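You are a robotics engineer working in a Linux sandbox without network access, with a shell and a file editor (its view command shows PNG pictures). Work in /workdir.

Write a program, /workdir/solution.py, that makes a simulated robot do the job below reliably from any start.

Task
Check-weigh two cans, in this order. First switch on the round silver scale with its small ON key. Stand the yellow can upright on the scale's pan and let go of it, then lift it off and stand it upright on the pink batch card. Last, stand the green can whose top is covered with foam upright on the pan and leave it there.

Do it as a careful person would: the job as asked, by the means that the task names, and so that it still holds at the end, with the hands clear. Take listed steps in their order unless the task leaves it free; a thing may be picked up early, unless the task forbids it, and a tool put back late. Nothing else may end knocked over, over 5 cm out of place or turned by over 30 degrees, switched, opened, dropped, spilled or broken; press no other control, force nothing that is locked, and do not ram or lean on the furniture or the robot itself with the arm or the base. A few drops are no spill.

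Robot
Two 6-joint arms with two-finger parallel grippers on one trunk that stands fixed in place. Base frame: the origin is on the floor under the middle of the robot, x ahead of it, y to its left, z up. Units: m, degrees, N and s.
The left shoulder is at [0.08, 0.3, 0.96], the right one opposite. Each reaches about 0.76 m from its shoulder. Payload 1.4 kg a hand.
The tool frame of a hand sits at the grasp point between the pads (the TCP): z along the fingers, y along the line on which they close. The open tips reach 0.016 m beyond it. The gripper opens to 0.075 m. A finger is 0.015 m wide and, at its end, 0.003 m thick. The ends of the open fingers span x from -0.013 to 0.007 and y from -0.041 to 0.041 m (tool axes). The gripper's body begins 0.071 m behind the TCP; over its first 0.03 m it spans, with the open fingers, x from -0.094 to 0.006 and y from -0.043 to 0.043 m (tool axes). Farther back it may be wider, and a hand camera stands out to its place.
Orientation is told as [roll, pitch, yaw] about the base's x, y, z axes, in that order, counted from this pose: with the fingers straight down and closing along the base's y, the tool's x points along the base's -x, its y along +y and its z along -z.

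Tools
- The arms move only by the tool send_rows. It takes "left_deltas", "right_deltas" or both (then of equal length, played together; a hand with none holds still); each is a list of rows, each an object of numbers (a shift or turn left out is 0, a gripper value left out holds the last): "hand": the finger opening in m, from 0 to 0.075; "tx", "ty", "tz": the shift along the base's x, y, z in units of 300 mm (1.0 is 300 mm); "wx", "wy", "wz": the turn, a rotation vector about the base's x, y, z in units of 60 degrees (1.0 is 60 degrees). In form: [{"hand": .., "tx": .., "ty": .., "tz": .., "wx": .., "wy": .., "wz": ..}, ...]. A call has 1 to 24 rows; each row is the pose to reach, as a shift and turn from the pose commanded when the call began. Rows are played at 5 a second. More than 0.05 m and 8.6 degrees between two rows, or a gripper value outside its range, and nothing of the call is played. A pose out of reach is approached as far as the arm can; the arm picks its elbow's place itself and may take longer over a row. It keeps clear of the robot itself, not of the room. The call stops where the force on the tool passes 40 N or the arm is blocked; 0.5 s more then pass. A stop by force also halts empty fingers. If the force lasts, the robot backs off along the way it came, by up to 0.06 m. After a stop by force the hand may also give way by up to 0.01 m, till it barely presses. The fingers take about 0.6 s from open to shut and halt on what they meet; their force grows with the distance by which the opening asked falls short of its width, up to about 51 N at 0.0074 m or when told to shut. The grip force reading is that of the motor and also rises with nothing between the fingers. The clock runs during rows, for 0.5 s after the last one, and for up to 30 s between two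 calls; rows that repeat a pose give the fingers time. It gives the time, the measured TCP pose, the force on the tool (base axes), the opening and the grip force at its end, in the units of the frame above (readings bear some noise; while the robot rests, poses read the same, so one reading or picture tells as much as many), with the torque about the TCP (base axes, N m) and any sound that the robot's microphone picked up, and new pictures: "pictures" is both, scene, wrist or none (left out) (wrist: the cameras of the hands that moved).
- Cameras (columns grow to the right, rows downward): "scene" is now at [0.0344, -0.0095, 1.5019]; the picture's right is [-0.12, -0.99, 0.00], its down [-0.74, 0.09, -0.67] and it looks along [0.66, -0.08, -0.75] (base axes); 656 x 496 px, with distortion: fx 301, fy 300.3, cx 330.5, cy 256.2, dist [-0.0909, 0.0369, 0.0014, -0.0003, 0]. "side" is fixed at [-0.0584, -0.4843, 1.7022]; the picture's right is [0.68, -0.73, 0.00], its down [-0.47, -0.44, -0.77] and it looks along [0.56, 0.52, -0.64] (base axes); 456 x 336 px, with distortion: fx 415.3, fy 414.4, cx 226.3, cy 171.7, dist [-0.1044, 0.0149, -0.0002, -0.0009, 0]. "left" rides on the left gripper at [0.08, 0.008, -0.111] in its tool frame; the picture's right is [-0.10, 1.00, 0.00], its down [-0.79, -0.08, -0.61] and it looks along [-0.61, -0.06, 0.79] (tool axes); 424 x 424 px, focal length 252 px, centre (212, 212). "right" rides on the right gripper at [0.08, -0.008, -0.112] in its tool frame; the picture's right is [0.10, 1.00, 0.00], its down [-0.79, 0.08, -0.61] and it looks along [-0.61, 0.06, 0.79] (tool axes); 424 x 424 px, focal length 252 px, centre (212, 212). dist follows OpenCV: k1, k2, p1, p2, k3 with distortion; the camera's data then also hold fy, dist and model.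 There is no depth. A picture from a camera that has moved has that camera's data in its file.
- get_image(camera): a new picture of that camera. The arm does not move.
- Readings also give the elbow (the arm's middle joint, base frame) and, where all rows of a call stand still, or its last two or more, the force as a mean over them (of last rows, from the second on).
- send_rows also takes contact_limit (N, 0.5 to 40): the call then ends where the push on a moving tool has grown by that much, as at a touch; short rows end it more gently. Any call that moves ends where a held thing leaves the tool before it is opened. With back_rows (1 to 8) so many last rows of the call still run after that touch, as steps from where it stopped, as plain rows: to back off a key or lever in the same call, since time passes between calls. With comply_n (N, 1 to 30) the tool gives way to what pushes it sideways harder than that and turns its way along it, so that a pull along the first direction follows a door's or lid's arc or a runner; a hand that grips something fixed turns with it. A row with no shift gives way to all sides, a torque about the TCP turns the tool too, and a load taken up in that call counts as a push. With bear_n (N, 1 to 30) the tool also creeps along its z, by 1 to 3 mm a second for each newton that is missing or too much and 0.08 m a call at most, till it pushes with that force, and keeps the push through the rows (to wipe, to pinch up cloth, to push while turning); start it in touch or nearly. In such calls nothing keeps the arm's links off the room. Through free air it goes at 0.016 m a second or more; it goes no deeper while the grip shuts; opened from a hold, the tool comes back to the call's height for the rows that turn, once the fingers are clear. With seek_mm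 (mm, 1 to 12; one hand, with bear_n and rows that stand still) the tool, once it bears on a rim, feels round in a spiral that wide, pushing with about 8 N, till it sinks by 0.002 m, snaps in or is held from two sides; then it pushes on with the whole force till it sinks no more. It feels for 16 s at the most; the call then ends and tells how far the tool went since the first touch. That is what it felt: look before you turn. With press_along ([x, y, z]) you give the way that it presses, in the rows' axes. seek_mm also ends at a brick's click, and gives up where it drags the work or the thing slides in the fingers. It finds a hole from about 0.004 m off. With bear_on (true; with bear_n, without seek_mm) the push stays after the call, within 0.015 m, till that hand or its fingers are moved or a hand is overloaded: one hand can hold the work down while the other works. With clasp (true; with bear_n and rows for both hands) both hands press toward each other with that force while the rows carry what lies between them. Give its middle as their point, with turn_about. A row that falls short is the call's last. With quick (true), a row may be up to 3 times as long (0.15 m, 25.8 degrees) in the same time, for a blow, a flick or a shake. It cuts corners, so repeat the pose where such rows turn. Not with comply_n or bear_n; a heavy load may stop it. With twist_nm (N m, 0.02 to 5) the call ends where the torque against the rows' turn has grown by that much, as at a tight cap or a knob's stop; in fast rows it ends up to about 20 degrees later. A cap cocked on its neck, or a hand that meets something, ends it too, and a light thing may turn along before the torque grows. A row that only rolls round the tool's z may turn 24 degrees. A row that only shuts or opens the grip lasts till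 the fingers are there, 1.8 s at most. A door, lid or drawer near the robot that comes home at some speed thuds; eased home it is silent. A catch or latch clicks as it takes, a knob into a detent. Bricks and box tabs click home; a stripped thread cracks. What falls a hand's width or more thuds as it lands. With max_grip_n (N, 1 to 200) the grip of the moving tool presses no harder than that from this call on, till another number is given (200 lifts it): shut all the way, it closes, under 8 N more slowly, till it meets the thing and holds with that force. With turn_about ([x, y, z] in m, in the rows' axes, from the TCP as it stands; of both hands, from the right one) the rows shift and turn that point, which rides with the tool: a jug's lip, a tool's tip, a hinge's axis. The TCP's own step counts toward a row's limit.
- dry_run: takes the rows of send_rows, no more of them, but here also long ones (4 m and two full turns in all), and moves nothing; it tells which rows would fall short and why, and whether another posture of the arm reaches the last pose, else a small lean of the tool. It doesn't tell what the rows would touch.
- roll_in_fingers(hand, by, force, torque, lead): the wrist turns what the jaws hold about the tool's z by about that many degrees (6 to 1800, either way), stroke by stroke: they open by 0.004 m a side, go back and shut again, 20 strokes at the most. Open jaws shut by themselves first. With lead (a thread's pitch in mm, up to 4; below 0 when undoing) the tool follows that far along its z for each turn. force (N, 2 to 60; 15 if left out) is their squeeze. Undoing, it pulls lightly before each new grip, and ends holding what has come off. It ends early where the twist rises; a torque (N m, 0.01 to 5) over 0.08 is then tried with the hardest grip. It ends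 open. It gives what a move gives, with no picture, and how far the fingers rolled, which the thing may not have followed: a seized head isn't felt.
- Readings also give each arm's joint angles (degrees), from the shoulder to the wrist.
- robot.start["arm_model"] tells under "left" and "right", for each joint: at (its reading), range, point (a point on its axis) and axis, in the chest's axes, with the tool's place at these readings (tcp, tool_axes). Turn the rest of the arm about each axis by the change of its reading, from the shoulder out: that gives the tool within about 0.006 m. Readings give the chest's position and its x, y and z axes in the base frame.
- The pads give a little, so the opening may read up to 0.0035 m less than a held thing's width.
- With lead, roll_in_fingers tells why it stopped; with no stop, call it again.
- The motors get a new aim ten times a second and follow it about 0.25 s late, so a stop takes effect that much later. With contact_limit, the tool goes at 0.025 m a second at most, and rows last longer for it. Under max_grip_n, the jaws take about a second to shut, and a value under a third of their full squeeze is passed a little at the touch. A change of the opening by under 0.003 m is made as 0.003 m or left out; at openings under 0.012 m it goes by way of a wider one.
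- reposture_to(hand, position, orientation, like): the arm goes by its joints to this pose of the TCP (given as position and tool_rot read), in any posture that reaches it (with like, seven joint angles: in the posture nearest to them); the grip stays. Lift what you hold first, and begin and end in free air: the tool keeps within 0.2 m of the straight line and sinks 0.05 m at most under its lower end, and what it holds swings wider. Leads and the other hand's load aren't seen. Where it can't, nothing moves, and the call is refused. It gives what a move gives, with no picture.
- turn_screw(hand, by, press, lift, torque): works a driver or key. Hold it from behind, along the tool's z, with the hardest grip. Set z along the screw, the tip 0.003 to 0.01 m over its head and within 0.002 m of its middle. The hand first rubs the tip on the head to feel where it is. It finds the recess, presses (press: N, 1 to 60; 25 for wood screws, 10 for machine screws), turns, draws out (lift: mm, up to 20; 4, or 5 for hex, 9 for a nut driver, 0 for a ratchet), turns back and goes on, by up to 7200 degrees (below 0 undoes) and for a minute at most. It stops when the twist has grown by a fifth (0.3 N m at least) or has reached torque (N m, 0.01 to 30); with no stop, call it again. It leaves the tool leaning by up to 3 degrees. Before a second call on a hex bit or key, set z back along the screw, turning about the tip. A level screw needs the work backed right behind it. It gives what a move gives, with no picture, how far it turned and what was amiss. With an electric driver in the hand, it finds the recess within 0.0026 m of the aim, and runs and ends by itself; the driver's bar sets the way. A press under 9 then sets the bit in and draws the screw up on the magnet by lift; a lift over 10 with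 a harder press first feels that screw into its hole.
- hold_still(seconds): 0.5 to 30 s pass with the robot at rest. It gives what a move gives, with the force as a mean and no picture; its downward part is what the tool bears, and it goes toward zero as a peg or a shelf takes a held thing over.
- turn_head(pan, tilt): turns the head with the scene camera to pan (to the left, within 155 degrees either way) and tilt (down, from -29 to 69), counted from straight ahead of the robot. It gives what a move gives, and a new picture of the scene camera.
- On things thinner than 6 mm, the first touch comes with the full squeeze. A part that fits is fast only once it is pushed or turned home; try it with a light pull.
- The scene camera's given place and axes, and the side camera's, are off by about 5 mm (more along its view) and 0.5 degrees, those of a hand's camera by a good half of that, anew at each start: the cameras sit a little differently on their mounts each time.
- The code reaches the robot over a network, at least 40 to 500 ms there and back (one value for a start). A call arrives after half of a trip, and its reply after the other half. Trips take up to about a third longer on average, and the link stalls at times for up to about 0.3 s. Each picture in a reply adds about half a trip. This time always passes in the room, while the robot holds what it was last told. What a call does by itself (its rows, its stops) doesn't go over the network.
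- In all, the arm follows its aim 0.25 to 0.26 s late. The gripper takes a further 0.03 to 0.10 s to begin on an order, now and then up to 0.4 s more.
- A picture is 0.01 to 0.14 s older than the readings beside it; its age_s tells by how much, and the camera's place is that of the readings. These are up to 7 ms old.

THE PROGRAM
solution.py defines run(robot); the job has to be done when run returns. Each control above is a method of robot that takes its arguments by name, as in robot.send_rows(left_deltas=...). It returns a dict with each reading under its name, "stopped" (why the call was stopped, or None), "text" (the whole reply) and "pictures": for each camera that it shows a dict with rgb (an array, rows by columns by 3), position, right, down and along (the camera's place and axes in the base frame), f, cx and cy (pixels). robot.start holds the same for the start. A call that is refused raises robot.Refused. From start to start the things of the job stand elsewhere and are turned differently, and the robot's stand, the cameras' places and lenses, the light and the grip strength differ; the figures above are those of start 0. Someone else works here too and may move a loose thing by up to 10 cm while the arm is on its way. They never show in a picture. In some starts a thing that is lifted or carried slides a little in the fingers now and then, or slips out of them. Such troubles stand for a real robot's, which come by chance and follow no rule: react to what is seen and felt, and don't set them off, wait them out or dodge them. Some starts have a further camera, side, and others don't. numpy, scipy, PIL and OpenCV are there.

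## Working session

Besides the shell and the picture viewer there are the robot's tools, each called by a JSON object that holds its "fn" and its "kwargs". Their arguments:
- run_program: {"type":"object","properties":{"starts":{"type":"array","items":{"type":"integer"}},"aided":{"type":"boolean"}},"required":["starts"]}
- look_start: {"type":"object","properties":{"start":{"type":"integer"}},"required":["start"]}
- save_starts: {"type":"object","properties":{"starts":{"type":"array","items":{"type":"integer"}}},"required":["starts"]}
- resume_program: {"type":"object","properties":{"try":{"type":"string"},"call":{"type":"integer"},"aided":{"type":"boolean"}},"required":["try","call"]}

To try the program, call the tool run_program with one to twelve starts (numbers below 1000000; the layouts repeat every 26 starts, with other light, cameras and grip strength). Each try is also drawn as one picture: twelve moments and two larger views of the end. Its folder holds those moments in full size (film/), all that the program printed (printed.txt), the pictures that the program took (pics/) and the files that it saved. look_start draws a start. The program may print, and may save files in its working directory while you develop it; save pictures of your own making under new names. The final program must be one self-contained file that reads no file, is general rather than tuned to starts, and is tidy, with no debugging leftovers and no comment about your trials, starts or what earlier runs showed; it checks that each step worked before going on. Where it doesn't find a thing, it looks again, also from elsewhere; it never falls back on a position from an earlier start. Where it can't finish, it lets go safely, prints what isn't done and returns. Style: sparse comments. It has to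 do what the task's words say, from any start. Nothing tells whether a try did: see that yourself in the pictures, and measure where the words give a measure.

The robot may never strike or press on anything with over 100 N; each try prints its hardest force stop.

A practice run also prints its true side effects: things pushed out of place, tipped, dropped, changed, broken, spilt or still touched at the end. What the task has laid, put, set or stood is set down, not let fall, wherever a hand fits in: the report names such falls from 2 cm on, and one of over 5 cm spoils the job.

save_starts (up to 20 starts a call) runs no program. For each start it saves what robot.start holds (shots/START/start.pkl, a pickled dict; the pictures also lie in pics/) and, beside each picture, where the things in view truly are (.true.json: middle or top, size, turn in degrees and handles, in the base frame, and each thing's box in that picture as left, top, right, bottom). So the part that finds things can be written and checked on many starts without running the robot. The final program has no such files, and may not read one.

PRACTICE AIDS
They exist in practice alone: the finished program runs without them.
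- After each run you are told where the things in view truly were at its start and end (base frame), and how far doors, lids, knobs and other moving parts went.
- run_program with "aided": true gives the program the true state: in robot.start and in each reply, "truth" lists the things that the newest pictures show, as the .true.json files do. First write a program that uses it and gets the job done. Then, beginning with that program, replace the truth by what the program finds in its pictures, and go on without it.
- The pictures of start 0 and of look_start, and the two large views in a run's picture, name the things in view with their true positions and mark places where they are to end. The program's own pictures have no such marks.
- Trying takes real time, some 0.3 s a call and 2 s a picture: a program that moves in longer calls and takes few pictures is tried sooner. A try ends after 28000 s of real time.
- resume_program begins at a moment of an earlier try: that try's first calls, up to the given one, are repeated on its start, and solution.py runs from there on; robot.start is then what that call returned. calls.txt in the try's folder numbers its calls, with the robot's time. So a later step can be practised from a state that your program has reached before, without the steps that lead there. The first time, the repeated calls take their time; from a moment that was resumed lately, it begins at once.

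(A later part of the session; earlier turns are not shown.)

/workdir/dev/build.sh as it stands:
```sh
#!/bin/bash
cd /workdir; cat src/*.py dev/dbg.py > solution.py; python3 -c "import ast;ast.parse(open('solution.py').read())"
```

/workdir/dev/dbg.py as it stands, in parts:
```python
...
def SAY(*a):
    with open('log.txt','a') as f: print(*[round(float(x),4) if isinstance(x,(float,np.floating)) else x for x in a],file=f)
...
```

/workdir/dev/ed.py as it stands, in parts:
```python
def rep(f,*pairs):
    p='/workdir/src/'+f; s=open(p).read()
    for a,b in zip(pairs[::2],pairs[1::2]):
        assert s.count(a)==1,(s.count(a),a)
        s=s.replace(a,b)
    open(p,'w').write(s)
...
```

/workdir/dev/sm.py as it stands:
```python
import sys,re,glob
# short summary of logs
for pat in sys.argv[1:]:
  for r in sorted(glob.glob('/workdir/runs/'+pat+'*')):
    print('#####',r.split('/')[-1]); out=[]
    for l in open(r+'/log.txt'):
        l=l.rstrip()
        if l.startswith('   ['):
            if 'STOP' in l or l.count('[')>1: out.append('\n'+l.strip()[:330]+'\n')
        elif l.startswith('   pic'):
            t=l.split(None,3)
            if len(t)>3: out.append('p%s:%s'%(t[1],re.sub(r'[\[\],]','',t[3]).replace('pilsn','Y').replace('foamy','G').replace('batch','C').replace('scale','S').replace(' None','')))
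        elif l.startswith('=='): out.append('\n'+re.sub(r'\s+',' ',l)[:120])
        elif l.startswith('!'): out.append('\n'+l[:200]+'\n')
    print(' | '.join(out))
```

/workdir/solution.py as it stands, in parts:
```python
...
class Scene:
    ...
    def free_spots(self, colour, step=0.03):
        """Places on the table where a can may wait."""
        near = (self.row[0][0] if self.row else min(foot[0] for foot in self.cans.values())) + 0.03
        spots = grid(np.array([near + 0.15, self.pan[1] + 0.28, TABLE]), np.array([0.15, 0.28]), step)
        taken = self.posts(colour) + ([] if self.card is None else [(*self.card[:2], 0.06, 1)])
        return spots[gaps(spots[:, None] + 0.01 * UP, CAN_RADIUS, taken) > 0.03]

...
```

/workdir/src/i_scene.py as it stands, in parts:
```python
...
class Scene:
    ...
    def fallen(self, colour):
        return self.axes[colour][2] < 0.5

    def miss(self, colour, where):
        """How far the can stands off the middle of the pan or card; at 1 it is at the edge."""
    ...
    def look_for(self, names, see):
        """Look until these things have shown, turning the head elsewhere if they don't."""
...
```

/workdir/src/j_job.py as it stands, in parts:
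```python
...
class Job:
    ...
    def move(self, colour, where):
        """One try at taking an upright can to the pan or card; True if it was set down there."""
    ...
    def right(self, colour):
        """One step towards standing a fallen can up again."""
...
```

```bash
cd /workdir && cat src/j_job.py; cat dev/s.sh
```

```text
# ---------------------------------------------------------------- the job

HAND_SCORE = {"yellow": 0.5, "green": 0.4}


def parking(hand):
    return np.array([0.24, 0.46 * SIDE[hand], 1.15, 35 * SIDE[hand], 50, 0])


class Job:
    def __init__(self, robot):
        self.arms = {hand: Arm(robot, hand) for hand in SIDE}
        self.scene = Scene(robot, self.arms)

    def prepare(self):
        for hand, arm in self.arms.items():
            x, y, park = min(arm.pose[0], 0.27), arm.pose[1], parking(hand)
            arm.follow([[x, y, 1.035, 0, 8, 0], [0.26, (y + park[1]) / 2, 1.1, park[3] / 2, 35, 0], park],
                       keep_lead=False)
            arm.look()  # the open fingers calibrate the hand's camera
        self.scene.survey()

    def retire(self, arm, colour=None, back_off=True):
        """Let go of the can if the hand holds it, take the hand up and away, and open it."""
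        if arm.holding:
            with suppress(Stopped):
                self.let_go(arm, colour)
            if arm.holding:
                arm.grip(OPEN)
        for again in range(3):
            if np.linalg.norm(arm.position - parking(arm.hand)[:3]) < 0.05:
                break
            if back_off or again:
                clear = shifted(arm.pose, -0.016, 0.04)
                with suppress(Stopped):
                    arm.follow([clear, clear - 0.06 * np.r_[arm.axes[:, 2], 0, 0, 0]], 0.05)
            with suppress(Stopped):
                arm.travel(parking(arm.hand), self.scene.posts())
        else:
            raise Failed(f"the {arm.hand} arm is stuck")
        if arm.shut:
            arm.grip(OPEN)

    def switch_on(self):
        """Press the ON key until the display shows digits. The key toggles, with a click."""
        scene = self.scene
        for _ in range(3):
            arm = self.arms[self.key_press()[0]]
            with suppress(Stopped):
                keys = self.find_key(arm)
                for _ in range(3 if keys else 0):
                    self.press_key(arm, keys)
                    key, digits, score = measure_scale(arm.look(), scene.scale, 0.012)
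                    clicks = sum(each.clicks for each in self.arms.values())
                    lit = digits > 0.03 if digits is not None and score > 0.6 else clicks % 2
                    SAY("! pressed", clicks, digits, score)
                    if lit:
                        return self.retire(arm, back_off=False)
                    keys = [key]
            self.retire(arm)
            scene.look_for(["pan"], scene.update)
        raise Failed("the display stayed blank")

    def key_press(self, hands=SIDE):
        scene = self.scene
        posts = scene.posts(scale_radius=0) + [(*scene.pan[:2], PAN_RADIUS, TABLE + 0.026)]
        return plan_press(on_key(scene.scale), scene.pan, posts, hands)

    def find_key(self, arm):
        """Take the shut hand over the key and see it from there; gives a list of sightings."""
        scene = self.scene
        arm.grip(0.0)
        arm.travel(shifted(self.key_press([arm.hand])[1], -0.015, 0.075), scene.posts())
        key, _, score = measure_scale(arm.look(), scene.scale, 0.03)
        SAY("key", key, key - on_key(scene.scale), score)
        if score < 0.4:
            return []
        scene.shift(key - on_key(scene.scale))
        return [key]

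    def press_key(self, arm, keys):
        _, pose = self.key_press([arm.hand])
        SAY("press", arm.hand, pose)
        goal = np.r_[keys[0] - fingertip(pose), pose[3:]]
        for up in (0.045, 0.028):
            arm.follow([shifted(goal, up=up)], 0.05)
            arm.settle(shifted(goal, up=up), height=0.008)
            key, _, score = measure_scale(arm.look(), self.scene.scale, 0.012)
            SAY("key", key, key - on_key(self.scene.scale), score)
            keys = keys + [key]
            goal[:3] = (key if score > 0.8 else np.median(keys, 0)) - fingertip(pose)
        arm.settle(np.r_[goal[:2], arm.pose[2], goal[3:]], 0.0012, 0.008)
        touch = np.r_[arm.pose[:2], goal[2] - 0.002, arm.pose[3:]]
        arm.stroke([touch, touch, touch, shifted(touch, up=0.03)], [0, -PRESS, -PRESS, 0], True)
        arm.follow([shifted(goal, -0.015, 0.075)], 0.06)

    def pick(self, arm, colour, grasp):
        """Close the fingers on the can; False if it isn't there or isn't caught."""
        scene, axes, point = self.scene, axes_of(grasp), grasp[:3]
        along, height = scene.axes[colour], (point - scene.cans[colour]) @ scene.axes[colour]
        if along @ axes[:, 0] > 0:  # a lying can may be taken the other way round
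            along, height = -along, CAN_HEIGHT - height
        inward = np.cross(along, axes[:, 1])

        def short_of(pose, distance):
            return backed(pose, distance) if scene.fallen(colour) else shifted(pose, -distance)

        arm.travel(shifted(short_of(grasp, STAND_OFF), up=DROOP), scene.posts())
        for back, tolerance in [(0.052, 0.045), (0.024, 0.02), (0, 0.02)]:
            top, axis, score = measure_can(arm.look(), colour, point - height * along, along, 0.13)
            expected, point = point, top - (CAN_HEIGHT - height) * axis
            SAY("can", top - CAN_HEIGHT * axis, axis, round(float(score), 2), "aim", point)
            if score < HAND_SCORE[colour] or np.linalg.norm((point - expected)[:2]) > tolerance:
                SAY("! can not there", score, point - expected)
                return False
            lean = Rotation.from_rotvec(0.7 * (np.cross(along, axis) @ inward) * inward).as_matrix()
            aim = pose_of(point, lean @ axes)
            aim[2] = max(aim[2], grasp[2] - 0.003)
            arm.follow([short_of(aim, back)], 0.05)
            arm.settle(short_of(aim, back), tries=2)
        arm.grip(0.0, 4)
        arm.above_foot = height
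        return arm.holding

    def carry(self, arm, colour, leave, foot, axis=UP):
        """Lift the can and take the hand to leave, where the can rests with this foot and axis,
        or else put it back; True if it got there."""
        scene, held, posts = self.scene, arm.pose, self.scene.posts(colour)
        offset, along = scene.cans[colour] - arm.position, scene.axes[colour]
        offset[:2] = (offset @ along) * along[:2]
        can = (offset + np.outer(np.linspace(0, CAN_HEIGHT, 3), along)) @ arm.axes
        there, back = (leave, foot, axis), (held, scene.cans[colour], along)
        for end in (there, there, back):
            path, least = plan_carry(arm.hand, arm.pose, end[0], can, posts)
            SAY("carry", path.round(3).tolist(), least)
            if least < -0.01:
                continue
            down = shifted(end[0], up=-0.004)
            try:
                # The contact limit also makes the move slow and even.
                arm.stroke([arm.pose, *path, down, down], [CAN_WEIGHT] * (len(path) + 2) + [0], False,
                           contact_limit=40)
                _, scene.cans[colour], scene.axes[colour] = end
                SAY("HOP", repr(dict(hand=arm.hand, held=held.tolist(), foot=back[1].tolist(), leave=leave.tolist(), got=arm.pose.tolist(), goal=foot.tolist())))
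                return end is there
            except Stopped:
                scene.cans[colour] = np.r_[(arm.position + arm.axes @ can[0])[:2], TABLE]
                if not arm.holding:
                    break
        return False

    def let_go(self, arm, colour):
        """Let the surface take the can, open, and centre the fingers so that none touches it."""
        for _ in range(6):
            arm.relax()
            if arm.aim[0][2] - arm.position[2] < 0.004:
                break
        arm.grip(OPEN)
        for _ in range(0 if self.scene.fallen(colour) else 2):
            top, axis, score = measure_can(arm.look(), colour, arm.position - arm.above_foot * UP, UP, 0.02)
            offset = top - arm.position
            aside = (offset - (offset @ axis) * axis) @ arm.axes[:, 1]
            SAY("  in hand", (np.array([aside, offset @ axis]) * 1000).round(1), round(float(score), 2), axis)
            if score < HAND_SCORE[colour] or abs(aside) < 0.0025:
                break
            step = np.clip(aside, -0.005, 0.005) * unit(arm.pose[3] + 90)
            arm.follow([arm.pose + np.r_[step, 0, 0, 0]], 0.03)

    @contextmanager
    def handling(self, hand, colour, spare):
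        """An arm to move the can with; it ends empty and out of the way, whatever happens."""
        if spare < -0.003:
            raise Failed(f"no hand has room to move {NAMES[colour]}")
        self.scene.handled = colour
        try:
            with suppress(Stopped):
                yield self.arms[hand]
        finally:
            self.retire(self.arms[hand], colour)

    def move(self, colour, where):
        """One try at taking an upright can to the pan or card; True if it was set down there."""
        scene = self.scene
        hand, grasp, spot, spare = plan_move(scene.cans[colour], scene.place(where), scene.posts(colour),
                                             scene.free_spots(colour))
        SAY("== move", colour, where, hand, grasp, spot, spare)
        with self.handling(hand, colour, spare) as arm:
            if self.pick(arm, colour, grasp):
                scene.update(scene.view(), held=colour)
                goal = scene.place(where) if spot is None else spot
                leave = plan_setting_down(hand, arm.pose, scene.cans[colour], goal, scene.posts(colour))
                return self.carry(arm, colour, leave, goal) and spot is None
        return False

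    def right(self, colour):
        """One step towards standing a fallen can up again."""
        scene = self.scene
        spare, hand, grasp, leave, foot, axis = plan_righting(
            scene.cans[colour], scene.axes[colour], scene.posts(colour), scene.free_spots(colour, 0.055))
        SAY("== right", colour, hand, grasp, leave, foot, axis, spare)
        with self.handling(hand, colour, spare) as arm:
            if self.pick(arm, colour, grasp):
                self.carry(arm, colour, shifted(leave, up=arm.pose[2] - grasp[2]), foot, axis)

    def stand(self, colour, where):
        """Stand a can on the pan or card, and see that it stands there."""
        scene, times_set_down = self.scene, 0
        scene.look_for([colour, where], scene.update)
        for _ in range(12):
            if scene.fallen(colour):
                self.right(colour)
            else:
                times_set_down += self.move(colour, where)
            scene.look_for([colour, where], scene.update)
            SAY("! miss", round(float(scene.miss(colour, where)), 2), times_set_down)
            if times_set_down and scene.miss(colour, where) < (0.75 if times_set_down == 1 else 1.2):
                return
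        raise Failed(f"{NAMES[colour]} would not stand on {NAMES[where]}")

    def check(self):
        """See that both cans still stand where they belong."""
        for colour, where in [("yellow", "card"), ("green", "pan")]:
            self.scene.look_for([colour, where], self.scene.update)
            if self.scene.miss(colour, where) > 1.8:
                self.stand(colour, where)


def run(robot):
    job = Job(robot)
    steps = [("finding the things", job.prepare),
             ("switching the scale on", job.switch_on),
             ("weighing the yellow can", lambda: job.stand("yellow", "pan")),
             ("standing the yellow can on the card", lambda: job.stand("yellow", "card")),
             ("standing the foamy green can on the pan", lambda: job.stand("green", "pan")),
             ("the last check", job.check)]
    for done, (_, step) in enumerate(steps):
        try:
            step()
        except (Failed, Stopped, robot.Refused) as error:
            print(f"Stopped: {error}. Not done:", "; ".join(name for name, _ in steps[done:]))
            return
    print("Done.")
#!/bin/bash
cd /workdir; python3 dev/sm.py "$@" | grep -v -e 'heard: click' -e '^ | $' | tr '\n' ' ' | sed -E 's/\[ ?[-0-9. ]+\] None//g; s/== move /\n  /g; s/#####/\n#/g; s/ +/ /g' | cut -c1-420; echo
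```

```bash
cd /workdir && cat dev/ed.py && cat dev/test_fallen.py && cat dev/sm.py && python3 - <<'E'
import sys; sys.path.insert(0,'dev')
from ed import rep
rep('src/j_job.py','''            if scene.fallen(colour):
                self.right(colour)
            else:
                times_set_down += self.move(colour, where)
            scene.look_for([colour, where], scene.update)
            SAY("! miss", round(float(scene.miss(colour, where)), 2), times_set_down)
            if times_set_down and scene.miss(colour, where) < (0.75 if times_set_down == 1 else 1.2):
                return
''','''            set_down = False
            if scene.fallen(colour):
                self.right(colour)
            else:
                set_down = self.move(colour, where)
            times_set_down += set_down
            scene.look_for([colour, where], scene.update)
            SAY("! miss", round(float(scene.miss(colour, where)), 2), times_set_down)
            if set_down and scene.miss(colour, where) < (0.75 if times_set_down == 1 else 1.2):
                return
''')
E
dev/build.sh && timeout 550 python3 dev/mock.py 0 5 | tail -5
```

```text
def rep(f,*pairs):
    p='/workdir/src/'+f; s=open(p).read()
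    for a,b in zip(pairs[::2],pairs[1::2]):
        assert s.count(a)==1,(s.count(a),a)
        s=s.replace(a,b)
    open(p,'w').write(s)
def swap(f,a,b,new):
    p='/workdir/src/'+f; s=open(p).read(); i=s.index(a); j=s.index(b,i+1) if b else len(s)
    open(p,'w').write(s[:i]+new+s[j:])

class _R:
    def __init__(s, robot):
        r = robot.turn_head(pan=0, tilt=48)
        s.start = dict(r); s.start["pictures"] = {h: robot.get_image(camera=h)["pictures"][h] for h in SIDE}
        s.send_rows, s.get_image, s.turn_head, s.Refused = robot.send_rows, robot.get_image, robot.turn_head, robot.Refused

def run(robot):
    job = Job(_R(robot)); s = job.scene
    for a in job.arms.values(): a.look()
    s.search(s.view())
    s.cans["green"] = np.array([.527, .303, .9]); s.handled = "green"
    job.stand("green", "pan"); job.check(); print("Done.")
import sys,re,glob
# short summary of logs
for pat in sys.argv[1:]:
  for r in sorted(glob.glob('/workdir/runs/'+pat+'*')):
    print('#####',r.split('/')[-1]); out=[]
    for l in open(r+'/log.txt'):
        l=l.rstrip()
        if l.startswith('   ['):
            if 'STOP' in l or l.count('[')>1: out.append('\n'+l.strip()[:330]+'\n')
        elif l.startswith('   pic'):
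            t=l.split(None,3)
            if len(t)>3: out.append('p%s:%s'%(t[1],re.sub(r'[\[\],]','',t[3]).replace('pilsn','Y').replace('foamy','G').replace('batch','C').replace('scale','S').replace(' None','')))
        elif l.startswith('=='): out.append('\n'+re.sub(r'\s+',' ',l)[:120])
        elif l.startswith('!'): out.append('\n'+l[:200]+'\n')
    print(' | '.join(out))
Done.
0 ok 124 76 cpu 12.4
Done.
5 ok 186 109 cpu 16.5Traceback (most recent call last):
  File "<stdin>", line 3, in <module>
  File "/workdir/dev/ed.py", line 2, in rep
    p='/workdir/src/'+f; s=open(p).read()
                           ~~~~^^^
FileNotFoundError: [Errno 2] No such file or directory: '/workdir/src/src/j_job.py'
```

```bash
cd /workdir && python3 - <<'E'
import sys; sys.path.insert(0,'dev')
from ed import rep
rep('j_job.py','''            if scene.fallen(colour):
                self.right(colour)
            else:
                times_set_down += self.move(colour, where)
            scene.look_for([colour, where], scene.update)
            SAY("! miss", round(float(scene.miss(colour, where)), 2), times_set_down)
            if times_set_down and scene.miss(colour, where) < (0.75 if times_set_down == 1 else 1.2):
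                return
''','''            set_down = False
            if scene.fallen(colour):
                self.right(colour)
            else:
                set_down = self.move(colour, where)
            times_set_down += set_down
            scene.look_for([colour, where], scene.update)
            SAY("! miss", round(float(scene.miss(colour, where)), 2), times_set_down)
            if set_down and scene.miss(colour, where) < (0.75 if times_set_down == 1 else 1.2):
                return
''')
E
cat > dev/test_moved.py <<'E'


# test: the first belief about each can (and the scale, before the key) is wrong by 3-10 cm, as if it had been moved
_move, _seen = Job.move, set()
_rng = np.random.default_rng(int(_tm.time()*1000) % 100000)
def _wrong(self, colour, where):
    s = self.scene
    if colour not in _seen:
        _seen.add(colour)
        spots = s.free_spots(colour, 0.01)
        d = np.linalg.norm(spots - s.cans[colour], axis=1)
        spots = spots[(d > 0.04) & (d < 0.1)]
        if len(spots):
            new = spots[_rng.integers(len(spots))]
            SAY("! FAKE", colour, s.cans[colour], new)
            s.cans[colour] = new
    return _move(self, colour, where)
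Job.move = _wrong
E
dev/build.sh && cat dev/test_moved.py >> solution.py && timeout 550 python3 dev/mock.py 0 5 | tail -5
```

```text
Done.
0 ok 125 77 cpu 11.0
Done.
5 ok 184 107 cpu 16.5
```

{"fn": "run_program", "kwargs": {"starts": [27,29,31,33,36,38]}}

```text
start 27: the program ran to its end; ended at 235 s after 97 calls; force stops 0; side effects: none; picture: runs/026_start27/film.png
truly, at the start (base frame, m): scale power key middle [0.576, -0.295, 0.924], slid to -0.0 (shut 0.0, open 0.002); pilsner can middle [0.432, -0.015, 0.978], turned -123.0 degrees; scale pan top [0.552, -0.213, 0.934], turned -90.0 degrees; batch card middle [0.595, 0.066, 0.901], turned -89.0 degrees; foamy dark ale can middle [0.544, 0.261, 0.978], turned 135.0 degrees; can tab middle [0.39, -0.482, 1.054], turned to -0.0 degrees (shut 0.0, open 85.0); can tab middle [0.39, -0.406, 1.054], turned to -0.0 degrees (shut 0.0, open 85.0); dark ale can middle [0.4, -0.479, 0.979], turned 26.0 degrees; dark ale can middle [0.398, -0.4, 0.978], turned 38.0 degrees; can tab middle [0.408, -0.548, 1.054], turned to -0.0 degrees (shut 0.0, open 85.0); can tab middle [0.378, -0.321, 1.054], turned to -0.0 degrees (shut 0.0, open 85.0); dark ale can middle [0.401, -0.556, 0.979], turned -74.0 degrees; dark ale can middle [0.386, -0.329, 0.978], turned 5.0 degrees; dark ale can middle [0.4, -0.623, 0.979], turned 172.0 degrees; can tab middle [0.4, -0.267, 1.054], turned to -0.0 degrees (shut 0.0, open 85.0); dark ale can middle [0.392, -0.259, 0.978], turned 125.0 degrees
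truly, at the end (base frame, m): scale power key middle [0.576, -0.295, 0.924], slid to -0.0 (shut 0.0, open 0.002); pilsner can middle [0.598, 0.063, 0.981], turned -69.0 degrees; scale pan top [0.552, -0.213, 0.934], turned -90.0 degrees; batch card middle [0.595, 0.066, 0.901], turned -89.0 degrees; foamy dark ale can middle [0.557, -0.213, 1.012], turned 93.0 degrees; can tab middle [0.39, -0.482, 1.054], turned to -0.0 degrees (shut 0.0, open 85.0); can tab middle [0.39, -0.406, 1.054], turned to -0.0 degrees (shut 0.0, open 85.0); can tab middle [0.408, -0.548, 1.054], turned to -0.0 degrees (shut 0.0, open 85.0); can tab middle [0.378, -0.321, 1.054], turned to -0.0 degrees (shut 0.0, open 85.0); dark ale can middle [0.4, -0.479, 0.979], turned 26.0 degrees; dark ale can middle [0.398, -0.4, 0.978], turned 38.0 degrees; can tab middle [0.391, -0.627, 1.054], turned to -0.0 degrees (shut 0.0, open 85.0); dark ale can middle [0.401, -0.556, 0.979], turned -74.0 degrees; dark ale can middle [0.386, -0.329, 0.978], turned 5.0 degrees; can tab middle [0.4, -0.267, 1.054], turned to -0.0 degrees (shut 0.0, open 85.0); dark ale can middle [0.4, -0.623, 0.979], turned 172.0 degrees
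truly, parts that move: scale power key slides from 0 (shut) to 2 (open) mm: -0 at the start, -0 to -0 on the way, -0 at the end; can tab turns from 0 (shut) to 85 (open) degrees: -0 at the start, -0 to -0 on the way, -0 at the end; can tab turns from 0 (shut) to 85 (open) degrees: -0 at the start, -0 to -0 on the way, -0 at the end; can tab turns from 0 (shut) to 85 (open) degrees: -0 at the start, -0 to -0 on the way, -0 at the end; can tab turns from 0 (shut) to 85 (open) degrees: -0 at the start, -0 to -0 on the way, -0 at the end; can tab turns from 0 (shut) to 85 (open) degrees: -0 at the start, -0 to -0 on the way, -0 at the end; can tab turns from 0 (shut) to 85 (open) degrees: -0 at the start, -0 to -0 on the way, -0 at the end; scale zero key slides from 0 (shut) to 2 (open) mm: -0 at the start, -0 to -0 on the way, -0 at the end
Done.

start 29: the program ran to its end; ended at 300 s after 127 calls; force stops 0; side effects: none; picture: runs/026_start29/film.png
truly, at the start (base frame, m): scale power key middle [0.576, -0.495, 0.924], slid to -0.0 (shut 0.0, open 0.002); pilsner can middle [0.406, -0.145, 0.978], turned 138.0 degrees; scale pan top [0.552, -0.413, 0.934], turned -90.0 degrees; batch card middle [0.563, -0.255, 0.901], turned -4.0 degrees; foamy dark ale can middle [0.589, -0.124, 0.978], turned -123.0 degrees; can tab middle [0.378, -0.521, 1.054], turned to -0.0 degrees (shut 0.0, open 85.0); can tab middle [0.4, -0.467, 1.054], turned to -0.0 degrees (shut 0.0, open 85.0); dark ale can middle [0.392, -0.459, 0.978], turned 125.0 degrees; dark ale can middle [0.386, -0.529, 0.978], turned 5.0 degrees; can tab middle [0.39, -0.606, 1.054], turned to -0.0 degrees (shut 0.0, open 85.0); dark ale can middle [0.398, -0.6, 0.978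], turned 38.0 degrees; can tab middle [0.39, -0.682, 1.054], turned to -0.0 degrees (shut 0.0, open 85.0); dark ale can middle [0.4, -0.679, 0.979], turned 26.0 degrees; dark ale can middle [0.401, -0.756, 0.979], turned -74.0 degrees; can tab middle [0.399, -0.153, 1.054], turned to -0.0 degrees (shut 0.0, open 85.0); digital scale middle [0.566, -0.43, 0.917], turned 41.0 degrees
truly, at the end (base frame, m): scale power key middle [0.576, -0.495, 0.924], slid to -0.0 (shut 0.0, open 0.002); pilsner can middle [0.56, -0.255, 0.981], turned 100.0 degrees; scale pan top [0.552, -0.413, 0.934], turned -90.0 degrees; batch card middle [0.563, -0.255, 0.901], turned -4.0 degrees; foamy dark ale can middle [0.55, -0.412, 1.012], turned -143.0 degrees; can tab middle [0.378, -0.521, 1.054], turned to -0.0 degrees (shut 0.0, open 85.0); can tab middle [0.4, -0.467, 1.054], turned to -0.0 degrees (shut 0.0, open 85.0); dark ale can middle [0.392, -0.459, 0.978], turned 125.0 degrees; can tab middle [0.39, -0.606, 1.054], turned to -0.0 degrees (shut 0.0, open 85.0); dark ale can middle [0.386, -0.529, 0.978], turned 5.0 degrees; dark ale can middle [0.398, -0.6, 0.978], turned 38.0 degrees; can tab middle [0.39, -0.682, 1.054], turned to -0.0 degrees (shut 0.0, open 85.0); dark ale can middle [0.4, -0.679, 0.979], turned 26.0 degrees; can tab middle [0.549, -0.256, 1.056], turned to -0.0 degrees (shut 0.0, open 85.0); dark ale can middle [0.401, -0.756, 0.979], turned -74.0 degrees; digital scale middle [0.566, -0.43, 0.917], turned 41.0 degrees
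truly, parts that move: scale power key slides from 0 (shut) to 2 (open) mm: -0 at the start, -0 to -0 on the way, -0 at the end; can tab turns from 0 (shut) to 85 (open) degrees: -0 at the start, -0 to -0 on the way, -0 at the end; can tab turns from 0 (shut) to 85 (open) degrees: -0 at the start, -0 to -0 on the way, -0 at the end; can tab turns from 0 (shut) to 85 (open) degrees: -0 at the start, -0 to -0 on the way, -0 at the end; can tab turns from 0 (shut) to 85 (open) degrees: -0 at the start, -0 to -0 on the way, -0 at the end; can tab turns from 0 (shut) to 85 (open) degrees: -0 at the start, -0 to -0 on the way, -0 at the end; can tab turns from 0 (shut) to 85 (open) degrees: -0 at the start, -0 to -0 on the way, -0 at the end; scale zero key slides from 0 (shut) to 2 (open) mm: -0 at the start, -0 to -0 on the way, -0 at the end
Done.

start 31: the program ran to its end; ended at 293 s after 117 calls; force stops 0; side effects: none; picture: runs/026_start31/film.png
truly, at the start (base frame, m): scale power key middle [0.676, -0.245, 0.924], slid to -0.0 (shut 0.0, open 0.002); pilsner can middle [0.545, 0.065, 0.978], turned 39.0 degrees; scale pan top [0.652, -0.163, 0.934], turned -90.0 degrees; batch card middle [0.685, 0.079, 0.901], turned -84.0 degrees; foamy dark ale can middle [0.659, 0.231, 0.978], turned -103.0 degrees; dark ale can middle [0.486, -0.279, 0.978], turned 5.0 degrees; dark ale can middle [0.498, -0.35, 0.978], turned 38.0 degrees; dark ale can middle [0.492, -0.209, 0.978], turned 125.0 degrees; can tab middle [0.478, -0.271, 1.054], turned to -0.0 degrees (shut 0.0, open 85.0); dark ale can middle [0.5, -0.429, 0.979], turned 26.0 degrees; can tab middle [0.49, -0.356, 1.054], turned to -0.0 degrees (shut 0.0, open 85.0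); can tab middle [0.5, -0.217, 1.054], turned to -0.0 degrees (shut 0.0, open 85.0); can tab middle [0.49, -0.432, 1.054], turned to -0.0 degrees (shut 0.0, open 85.0); dark ale can middle [0.501, -0.506, 0.979], turned -74.0 degrees; can tab middle [0.538, 0.073, 1.054], turned to -0.0 degrees (shut 0.0, open 85.0); can tab middle [0.508, -0.498, 1.054], turned to -0.0 degrees (shut 0.0, open 85.0)
truly, at the end (base frame, m): scale power key middle [0.676, -0.245, 0.924], slid to -0.0 (shut 0.0, open 0.002); pilsner can middle [0.682, 0.072, 0.981], turned 49.0 degrees; scale pan top [0.652, -0.163, 0.934], turned -90.0 degrees; batch card middle [0.685, 0.079, 0.901], turned -84.0 degrees; foamy dark ale can middle [0.669, -0.171, 1.012], turned 153.0 degrees; can tab middle [0.49, -0.432, 1.054], turned to -0.0 degrees (shut 0.0, open 85.0); can tab middle [0.49, -0.356, 1.054], turned to -0.0 degrees (shut 0.0, open 85.0); can tab middle [0.508, -0.498, 1.054], turned to -0.0 degrees (shut 0.0, open 85.0); can tab middle [0.491, -0.577, 1.054], turned to -0.0 degrees (shut 0.0, open 85.0); dark ale can middle [0.5, -0.429, 0.979], turned 26.0 degrees; dark ale can middle [0.501, -0.506, 0.979], turned -74.0 degrees; can tab middle [0.478, -0.271, 1.054], turned to -0.0 degrees (shut 0.0, open 85.0); dark ale can middle [0.498, -0.35, 0.978], turned 38.0 degrees; dark ale can middle [0.5, -0.573, 0.979], turned 172.0 degrees; can tab middle [0.508, -0.647, 1.054], turned to -0.0 degrees (shut 0.0, open 85.0); dark ale can middle [0.486, -0.279, 0.978], turned 5.0 degrees
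truly, parts that move: scale power key slides from 0 (shut) to 2 (open) mm: -0 at the start, -0 to -0 on the way, -0 at the end; can tab turns from 0 (shut) to 85 (open) degrees: -0 at the start, -0 to -0 on the way, -0 at the end; can tab turns from 0 (shut) to 85 (open) degrees: -0 at the start, -0 to -0 on the way, -0 at the end; can tab turns from 0 (shut) to 85 (open) degrees: -0 at the start, -0 to -0 on the way, -0 at the end; can tab turns from 0 (shut) to 85 (open) degrees: -0 at the start, -0 to -0 on the way, -0 at the end; can tab turns from 0 (shut) to 85 (open) degrees: -0 at the start, -0 to -0 on the way, -0 at the end; can tab turns from 0 (shut) to 85 (open) degrees: -0 at the start, -0 to -0 on the way, -0 at the end; can tab turns from 0 (shut) to 85 (open) degrees: -0 at the start, -0 to -0 on the way, -0 at the end
Done.

start 33: the program ran to its end; ended at 126 s after 59 calls; force stops 0; side effects: sample can tipped; sample can on the floor; picture: runs/026_start33/film.png
truly, at the start (base frame, m): scale power key middle [0.576, -0.295, 0.924], slid to -0.0 (shut 0.0, open 0.002); pilsner can middle [0.378, 0.121, 0.978], turned 13.0 degrees; scale pan top [0.552, -0.213, 0.934], turned -90.0 degrees; batch card middle [0.585, -0.027, 0.901], turned -77.0 degrees; foamy dark ale can middle [0.585, 0.169, 0.978], turned -61.0 degrees; can tab middle [0.39, -0.482, 1.054], turned to -0.0 degrees (shut 0.0, open 85.0); can tab middle [0.39, -0.406, 1.054], turned to -0.0 degrees (shut 0.0, open 85.0); dark ale can middle [0.4, -0.479, 0.979], turned 26.0 degrees; dark ale can middle [0.398, -0.4, 0.978], turned 38.0 degrees; can tab middle [0.376, 0.131, 1.054], turned to -0.0 degrees (shut 0.0, open 85.0); can tab middle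 [0.408, -0.548, 1.054], turned to -0.0 degrees (shut 0.0, open 85.0); dark ale can middle [0.401, -0.556, 0.979], turned -74.0 degrees; can tab middle [0.378, -0.321, 1.054], turned to -0.0 degrees (shut 0.0, open 85.0); dark ale can middle [0.386, -0.329, 0.978], turned 5.0 degrees; can tab middle [0.391, -0.627, 1.054], turned to -0.0 degrees (shut 0.0, open 85.0); dark ale can middle [0.4, -0.623, 0.979], turned 172.0 degrees
truly, at the end (base frame, m): scale power key middle [0.576, -0.295, 0.924], slid to -0.0 (shut 0.0, open 0.002); pilsner can middle [0.419, -0.028, 0.033], turned -86.0 degrees; scale pan top [0.552, -0.213, 0.934], turned -90.0 degrees; batch card middle [0.585, -0.027, 0.901], turned -77.0 degrees; foamy dark ale can middle [0.585, 0.169, 0.978], turned -61.0 degrees; can tab middle [0.39, -0.482, 1.054], turned to -0.0 degrees (shut 0.0, open 85.0); can tab middle [0.39, -0.406, 1.054], turned to -0.0 degrees (shut 0.0, open 85.0); can tab middle [0.408, -0.548, 1.054], turned to -0.0 degrees (shut 0.0, open 85.0); can tab middle [0.378, -0.321, 1.054], turned to -0.0 degrees (shut 0.0, open 85.0); dark ale can middle [0.4, -0.479, 0.979], turned 26.0 degrees; can tab middle [0.391, -0.627, 1.054], turned to -0.0 degrees (shut 0.0, open 85.0); dark ale can middle [0.398, -0.4, 0.978], turned 38.0 degrees; dark ale can middle [0.401, -0.556, 0.979], turned -74.0 degrees; dark ale can middle [0.386, -0.329, 0.978], turned 5.0 degrees; can tab middle [0.4, -0.267, 1.054], turned to -0.0 degrees (shut 0.0, open 85.0); dark ale can middle [0.4, -0.623, 0.979], turned 172.0 degrees
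truly, parts that move: scale power key slides from 0 (shut) to 2 (open) mm: -0 at the start, -0 to -0 on the way, -0 at the end; can tab turns from 0 (shut) to 85 (open) degrees: -0 at the start, -0 to -0 on the way, -0 at the end; can tab turns from 0 (shut) to 85 (open) degrees: -0 at the start, -0 to -0 on the way, -0 at the end; can tab turns from 0 (shut) to 85 (open) degrees: -0 at the start, -0 to -0 on the way, -0 at the end; can tab turns from 0 (shut) to 85 (open) degrees: -0 at the start, -0 to -0 on the way, -0 at the end; can tab turns from 0 (shut) to 85 (open) degrees: -0 at the start, -0 to -0 on the way, -0 at the end; can tab turns from 0 (shut) to 85 (open) degrees: -0 at the start, -0 to -0 on the way, -0 at the end; can tab turns from 0 (shut) to 85 (open) degrees: -0 at the start, -0 to -0 on the way, -0 at the end
Stopped: could not find the yellow can. Not done: weighing the yellow can; standing the yellow can on the card; standing the foamy green can on the pan; the last check

start 36: the program ran to its end; ended at 285 s after 120 calls; force stops 0; side effects: none; picture: runs/026_start36/film.png
truly, at the start (base frame, m): scale power key middle [0.576, -0.295, 0.924], slid to -0.0 (shut 0.0, open 0.002); pilsner can middle [0.59, 0.11, 0.978], turned 19.0 degrees; scale pan top [0.552, -0.213, 0.934], turned -90.0 degrees; batch card middle [0.573, -0.027, 0.901], turned -22.0 degrees; foamy dark ale can middle [0.44, 0.138, 0.978], turned 2.0 degrees; can tab middle [0.39, -0.482, 1.054], turned to -0.0 degrees (shut 0.0, open 85.0); can tab middle [0.39, -0.406, 1.054], turned to -0.0 degrees (shut 0.0, open 85.0); dark ale can middle [0.4, -0.479, 0.979], turned 26.0 degrees; dark ale can middle [0.398, -0.4, 0.978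], turned 38.0 degrees; can tab middle [0.408, -0.548, 1.054], turned to -0.0 degrees (shut 0.0, open 85.0); dark ale can middle [0.401, -0.556, 0.979], turned -74.0 degrees; can tab middle [0.378, -0.321, 1.054], turned to -0.0 degrees (shut 0.0, open 85.0); dark ale can middle [0.386, -0.329, 0.978], turned 5.0 degrees; can tab middle [0.391, -0.627, 1.054], turned to -0.0 degrees (shut 0.0, open 85.0); dark ale can middle [0.4, -0.623, 0.979], turned 172.0 degrees; can tab middle [0.4, -0.267, 1.054], turned to -0.0 degrees (shut 0.0, open 85.0)
truly, at the end (base frame, m): scale power key middle [0.576, -0.295, 0.924], slid to -0.0 (shut 0.0, open 0.002); pilsner can middle [0.574, -0.023, 0.981], turned -43.0 degrees; scale pan top [0.552, -0.213, 0.934], turned -90.0 degrees; batch card middle [0.573, -0.027, 0.901], turned -22.0 degrees; foamy dark ale can middle [0.542, -0.201, 1.012], turned -85.0 degrees; can tab middle [0.39, -0.482, 1.054], turned to -0.0 degrees (shut 0.0, open 85.0); can tab middle [0.39, -0.406, 1.054], turned to -0.0 degrees (shut 0.0, open 85.0); can tab middle [0.408, -0.548, 1.054], turned to -0.0 degrees (shut 0.0, open 85.0); can tab middle [0.378, -0.321, 1.054], turned to -0.0 degrees (shut 0.0, open 85.0); dark ale can middle [0.4, -0.479, 0.979], turned 26.0 degrees; dark ale can middle [0.398, -0.4, 0.978], turned 38.0 degrees; can tab middle [0.391, -0.627, 1.054], turned to -0.0 degrees (shut 0.0, open 85.0); dark ale can middle [0.401, -0.556, 0.979], turned -74.0 degrees; dark ale can middle [0.386, -0.329, 0.978], turned 5.0 degrees; can tab middle [0.4, -0.267, 1.054], turned to -0.0 degrees (shut 0.0, open 85.0); dark ale can middle [0.4, -0.623, 0.979], turned 172.0 degrees
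truly, parts that move: scale power key slides from 0 (shut) to 2 (open) mm: -0 at the start, -0 to -0 on the way, -0 at the end; can tab turns from 0 (shut) to 85 (open) degrees: -0 at the start, -0 to -0 on the way, -0 at the end; can tab turns from 0 (shut) to 85 (open) degrees: -0 at the start, -0 to -0 on the way, -0 at the end; can tab turns from 0 (shut) to 85 (open) degrees: -0 at the start, -0 to -0 on the way, -0 at the end; can tab turns from 0 (shut) to 85 (open) degrees: -0 at the start, -0 to -0 on the way, -0 at the end; can tab turns from 0 (shut) to 85 (open) degrees: -0 at the start, -0 to -0 on the way, -0 at the end; can tab turns from 0 (shut) to 85 (open) degrees: -0 at the start, -0 to -0 on the way, -0 at the end; scale zero key slides from 0 (shut) to 2 (open) mm: -0 at the start, -0 to -0 on the way, -0 at the end
Done.

start 38: the program ran to its end; ended at 238 s after 88 calls; force stops 0; side effects: none; picture: runs/026_start38/film.png
truly, at the start (base frame, m): scale power key middle [0.576, -0.295, 0.924], slid to -0.0 (shut 0.0, open 0.002); pilsner can middle [0.402, 0.104, 0.978], turned 129.0 degrees; scale pan top [0.552, -0.213, 0.934], turned -90.0 degrees; batch card middle [0.592, 0.006, 0.901], turned -92.0 degrees; foamy dark ale can middle [0.512, 0.171, 0.978], turned 156.0 degrees; can tab middle [0.39, -0.482, 1.054], turned to -0.0 degrees (shut 0.0, open 85.0); can tab middle [0.39, -0.406, 1.054], turned to -0.0 degrees (shut 0.0, open 85.0); dark ale can middle [0.4, -0.479, 0.979], turned 26.0 degrees; dark ale can middle [0.398, -0.4, 0.978], turned 38.0 degrees; can tab middle [0.408, -0.548, 1.054], turned to -0.0 degrees (shut 0.0, open 85.0); dark ale can middle [0.401, -0.556, 0.979], turned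 -74.0 degrees; can tab middle [0.378, -0.321, 1.054], turned to -0.0 degrees (shut 0.0, open 85.0); dark ale can middle [0.386, -0.329, 0.978], turned 5.0 degrees; can tab middle [0.394, 0.097, 1.054], turned to -0.0 degrees (shut 0.0, open 85.0); can tab middle [0.391, -0.627, 1.054], turned to -0.0 degrees (shut 0.0, open 85.0); dark ale can middle [0.4, -0.623, 0.979], turned 172.0 degrees
truly, at the end (base frame, m): scale power key middle [0.576, -0.295, 0.924], slid to -0.0 (shut 0.0, open 0.002); pilsner can middle [0.59, -0.003, 0.981], turned 131.0 degrees; scale pan top [0.552, -0.213, 0.934], turned -90.0 degrees; batch card middle [0.592, 0.006, 0.901], turned -92.0 degrees; foamy dark ale can middle [0.567, -0.218, 1.012], turned 66.0 degrees; can tab middle [0.39, -0.482, 1.054], turned to -0.0 degrees (shut 0.0, open 85.0); can tab middle [0.39, -0.406, 1.054], turned to -0.0 degrees (shut 0.0, open 85.0); can tab middle [0.408, -0.548, 1.054], turned to -0.0 degrees (shut 0.0, open 85.0); can tab middle [0.378, -0.321, 1.054], turned to -0.0 degrees (shut 0.0, open 85.0); dark ale can middle [0.4, -0.479, 0.979], turned 26.0 degrees; dark ale can middle [0.398, -0.4, 0.978], turned 38.0 degrees; can tab middle [0.391, -0.627, 1.054], turned to -0.0 degrees (shut 0.0, open 85.0); dark ale can middle [0.401, -0.556, 0.979], turned -74.0 degrees; dark ale can middle [0.386, -0.329, 0.978], turned 5.0 degrees; can tab middle [0.4, -0.267, 1.054], turned to -0.0 degrees (shut 0.0, open 85.0); dark ale can middle [0.4, -0.623, 0.979], turned 172.0 degrees
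truly, parts that move: scale power key slides from 0 (shut) to 2 (open) mm: -0 at the start, -0 to -0 on the way, -0 at the end; can tab turns from 0 (shut) to 85 (open) degrees: -0 at the start, -0 to -0 on the way, -0 at the end; can tab turns from 0 (shut) to 85 (open) degrees: -0 at the start, -0 to -0 on the way, -0 at the end; can tab turns from 0 (shut) to 85 (open) degrees: -0 at the start, -0 to -0 on the way, -0 at the end; can tab turns from 0 (shut) to 85 (open) degrees: -0 at the start, -0 to -0 on the way, -0 at the end; can tab turns from 0 (shut) to 85 (open) degrees: -0 at the start, -0 to -0 on the way, -0 at the end; can tab turns from 0 (shut) to 85 (open) degrees: -0 at the start, -0 to -0 on the way, -0 at the end; can tab turns from 0 (shut) to 85 (open) degrees: -0 at the start, -0 to -0 on the way, -0 at the end
Done.
```

```bash
cd /workdir; grep -h -e FAKE -e '^! can' -e '^== ' runs/026_start*/log.txt | cut -c1-150; echo; grep -n -A32 FAKE runs/026_start33/log.txt | cut -c1-190
```

```text
! FAKE yellow [ 0.4373 -0.0139  0.9   ] [0.4623 0.058  0.9   ]
== move yellow pan right [ 0.4623  0.058   1.022  16.6627 65.      0.    ] None 0.0289
! can not there 0.548 [-0.0009 -0.0747  0.0162]
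== move yellow pan right [  0.4368  -0.0138   1.022  -17.7752  65.       0.    ] None 0.0289
== move yellow card right [  0.5537  -0.2096   1.056  -44.6272  70.       0.    ] None 0.0288
! FAKE green [0.5487 0.2668 0.9   ] [0.5723 0.338  0.9   ]
== move green pan left [ 0.5723  0.338   1.022   4.2393 85.      0.    ] None 0.0216
! can not there 0.5489 [-0.0201 -0.0817 -0.0051]
== move green pan left [ 0.5485  0.267   1.022  -3.8661 85.      0.    ] None 0.0216
! FAKE yellow [ 0.4089 -0.151   0.9   ] [ 0.4426 -0.0997  0.9   ]
== move yellow pan right [ 0.4426 -0.0997  1.022  27.6356 65.      0.    ] None 0.0299
! can not there 0.7952 [-0.0349 -0.0352  0.0132]
== move yellow pan right [ 0.407  -0.1531  1.022  22.9414 65.      0.    ] None 0.0299
== move yellow card right [  0.5552  -0.4243   1.056  -59.0893  65.       0.    ] None 0.0296
== move yellow card right [  0.563   -0.4259   1.056  -49.0549  60.       0.    ] None 0.0297
== move yellow card right [  0.5648  -0.2737   1.022  -12.0185  65.       0.    ] None 0.0297
! FAKE green [ 0.5898 -0.1318  0.9   ] [ 0.5526 -0.0497  0.9   ]
== move green pan right [ 0.5526 -0.0497  1.022  26.938  65.      0.    ] None 0.0292
! can not there 0.6281 [ 0.0334 -0.0711  0.0104]
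== move green pan right [  0.5896  -0.1318   1.022  -17.3842  65.       0.    ] None 0.0292
! FAKE yellow [0.5458 0.0592 0.9   ] [ 0.5658 -0.0117  0.9   ]
== move yellow pan right [  0.5658  -0.0117   1.022  -15.3166  85.       0.    ] None 0.0234
! can not there 0.6422 [-0.0226  0.0801  0.0178]
== move yellow pan right [ 0.5456  0.0591  1.022  21.4864 85.      0.    ] None 0.0234
== move yellow card right [  0.6579  -0.166    1.056  -42.3716  90.       0.    ] None 0.0208
! FAKE green [0.6615 0.2207 0.9   ] [0.6158 0.1983 0.9   ]
== move green pan left [  0.6158   0.1983   1.022  -10.3705  65.       0.    ] [0.5858 0.1683 0.9   ] 0.0234
! can not there 0.7081 [0.0396 0.0309 0.0161]
== move green pan left [ 0.662   0.221   1.022  -7.4749 65.      0.    ] [0.5858 0.1683 0.9   ] 0.0234
== move green pan right [ 0.5811  0.1639  1.022  41.676  85.      0.    ] None 0.0234
! FAKE yellow [0.379  0.1182 0.9   ] [0.4636 0.067  0.9   ]
== move yellow pan right [ 0.4636  0.067   1.022  22.2757 65.      0.    ] None 0.0289
! can not there 0.7288 [-0.0765  0.0582 -0.0075]
== move yellow pan right [ 0.379   0.1182  1.022  52.6615 65.      0.    ] None 0.0289
! FAKE yellow [0.5862 0.1192 0.9   ] [0.5567 0.1699 0.9   ]
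== move yellow pan left [  0.5567   0.1699   1.022  -69.6725  85.       0.    ] None 0.0255
! can not there 0.7998 [ 0.0303 -0.0674  0.0062]
== move yellow pan right [ 0.5827  0.1182  1.022  53.6628 75.      0.    ] None 0.0282
== move yellow card right [  0.5399  -0.2004   1.056  -38.2812  65.       0.    ] None 0.029
== move yellow card right [ 0.573  -0.0128  1.022  -0.7599 65.      0.    ] None 0.0298
! FAKE green [0.4345 0.1458 0.9   ] [0.4867 0.1699 0.9   ]
== move green pan right [ 0.4867  0.1699  1.022  47.7612 65.      0.    ] None 0.029
! can not there 0.6157 [-0.0418 -0.0246  0.0046]
== move green pan right [ 0.4362  0.1481  1.022  44.9876 65.      0.    ] None 0.029
! FAKE yellow [0.4133 0.1018 0.9   ] [0.4584 0.0186 0.9   ]
== move yellow pan right [ 0.4584  0.0186  1.022   3.6449 65.      0.    ] None 0.0288
! can not there 0.7592 [-0.0543  0.0903  0.0031]
== move yellow pan right [ 0.413   0.102   1.022  33.7165 65.      0.    ] None 0.0288
== move yellow card right [  0.562   -0.2088   1.056  -39.7001  65.       0.    ] None 0.029
! FAKE green [0.5189 0.1696 0.9   ] [0.4784 0.1886 0.9   ]
== move green pan right [ 0.4784  0.1886  1.022  49.422  65.      0.    ] None 0.0288

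43:! FAKE yellow [0.379  0.1182 0.9   ] [0.4636 0.067  0.9   ]
44-== move yellow pan right [ 0.4636  0.067   1.022  22.2757 65.      0.    ] None 0.0289
45-right travel [ 0.385  0.035  1.042 22.276 65.     0.   ] least 0.035 2
46-   [56r23] 384 30 1041 21 65 0 | res 0 5 1 1 0 0 | F -2 -3 -1 w74.7  
47-   pic 9 right 
48-can [0.3839 0.1196 0.8926] [0.0266 0.0452 0.9986] 0.73 aim [0.3872 0.1252 1.0145]
49-! can not there 0.7288 [-0.0765  0.0582 -0.0075]
50-   [60r14] 322 12 1108 23 65 0 | res -2 -3 0 0 0 0 | F 3 3 1 w74.7  
51-right travel [  0.24  -0.46   1.15 -35.    50.     0.  ] least 0.077 2
52-   [65r21] 240 -460 1149 -35 50 0 | res 0 0 1 0 0 0 | F 1 1 -4 w74.7  
53-   pic 10 scene 
54-  see yellow [0.379  0.1182 0.9   ] 0.64
55-  fallen [0.4773 0.1509 0.933 ] [-0.9622 -0.2722  0.    ] 0.5416 0.118
56-  see green [0.5838 0.1659 0.9   ] 0.71
57-  card [  0.5841  -0.0293 -74.754 ] 0.9961
58-  scale [  0.5524  -0.2128 -48.1712] 0.8423
59-! miss 12.51 0
60-== move yellow pan right [ 0.379   0.1182  1.022  52.6615 65.      0.    ] None 0.0289
61-right travel [ 0.327  0.051  1.042 52.662 65.     0.   ] least 0.044 2
62-   [72r24] 327 46 1038 52 64 0 | res 0 5 4 1 1 0 | F -2 -3 -2 w74.7  
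63-   pic 11 right 
64-can [0.3875 0.1255 0.8941] [-0.0017  0.0254  0.9997] 0.91 aim [0.3873 0.1286 1.016 ]
65-   [75r8] 354 90 1019 52 65 -1 | res 1 2 4 0 0 0 | F -3 -4 0 w74.7  
66-   [76r2] 355 90 1020 53 65 -1 | res 1 1 3 0 0 0 | F -1 0 -1 w74.7  
67-   [77r2] 356 89 1020 53 65 -1 | res 1 -1 2 0 0 0 | F 0 1 0 w74.7  
68-   pic 12 right 
69-can [0.39   0.1245 0.8973] [0.0027 0.0243 0.9997] 0.86 aim [0.3904 0.1275 1.0192]
70-   [80r5] 374 107 1023 52 65 -1 | res 2 1 -2 0 0 0 | F -2 -4 -2 w74.7  
71-   pic 13 right 
72-can [0.3894 0.1219 0.8977] [-0.0087  0.0268  0.9996] 0.86 aim [0.3883 0.1252 1.0197]
73-   [82r4] 389 125 1020 53 65 -1 | res 2 1 -2 0 -1 0 | F -4 -4 -1 w74.7  
74-   [84r4] 389 125 1020 52 65 -1 | res 2 0 -2 0 -1 0 | F -3 -4 0 w64.4  
75-   pic 14 scene 
```

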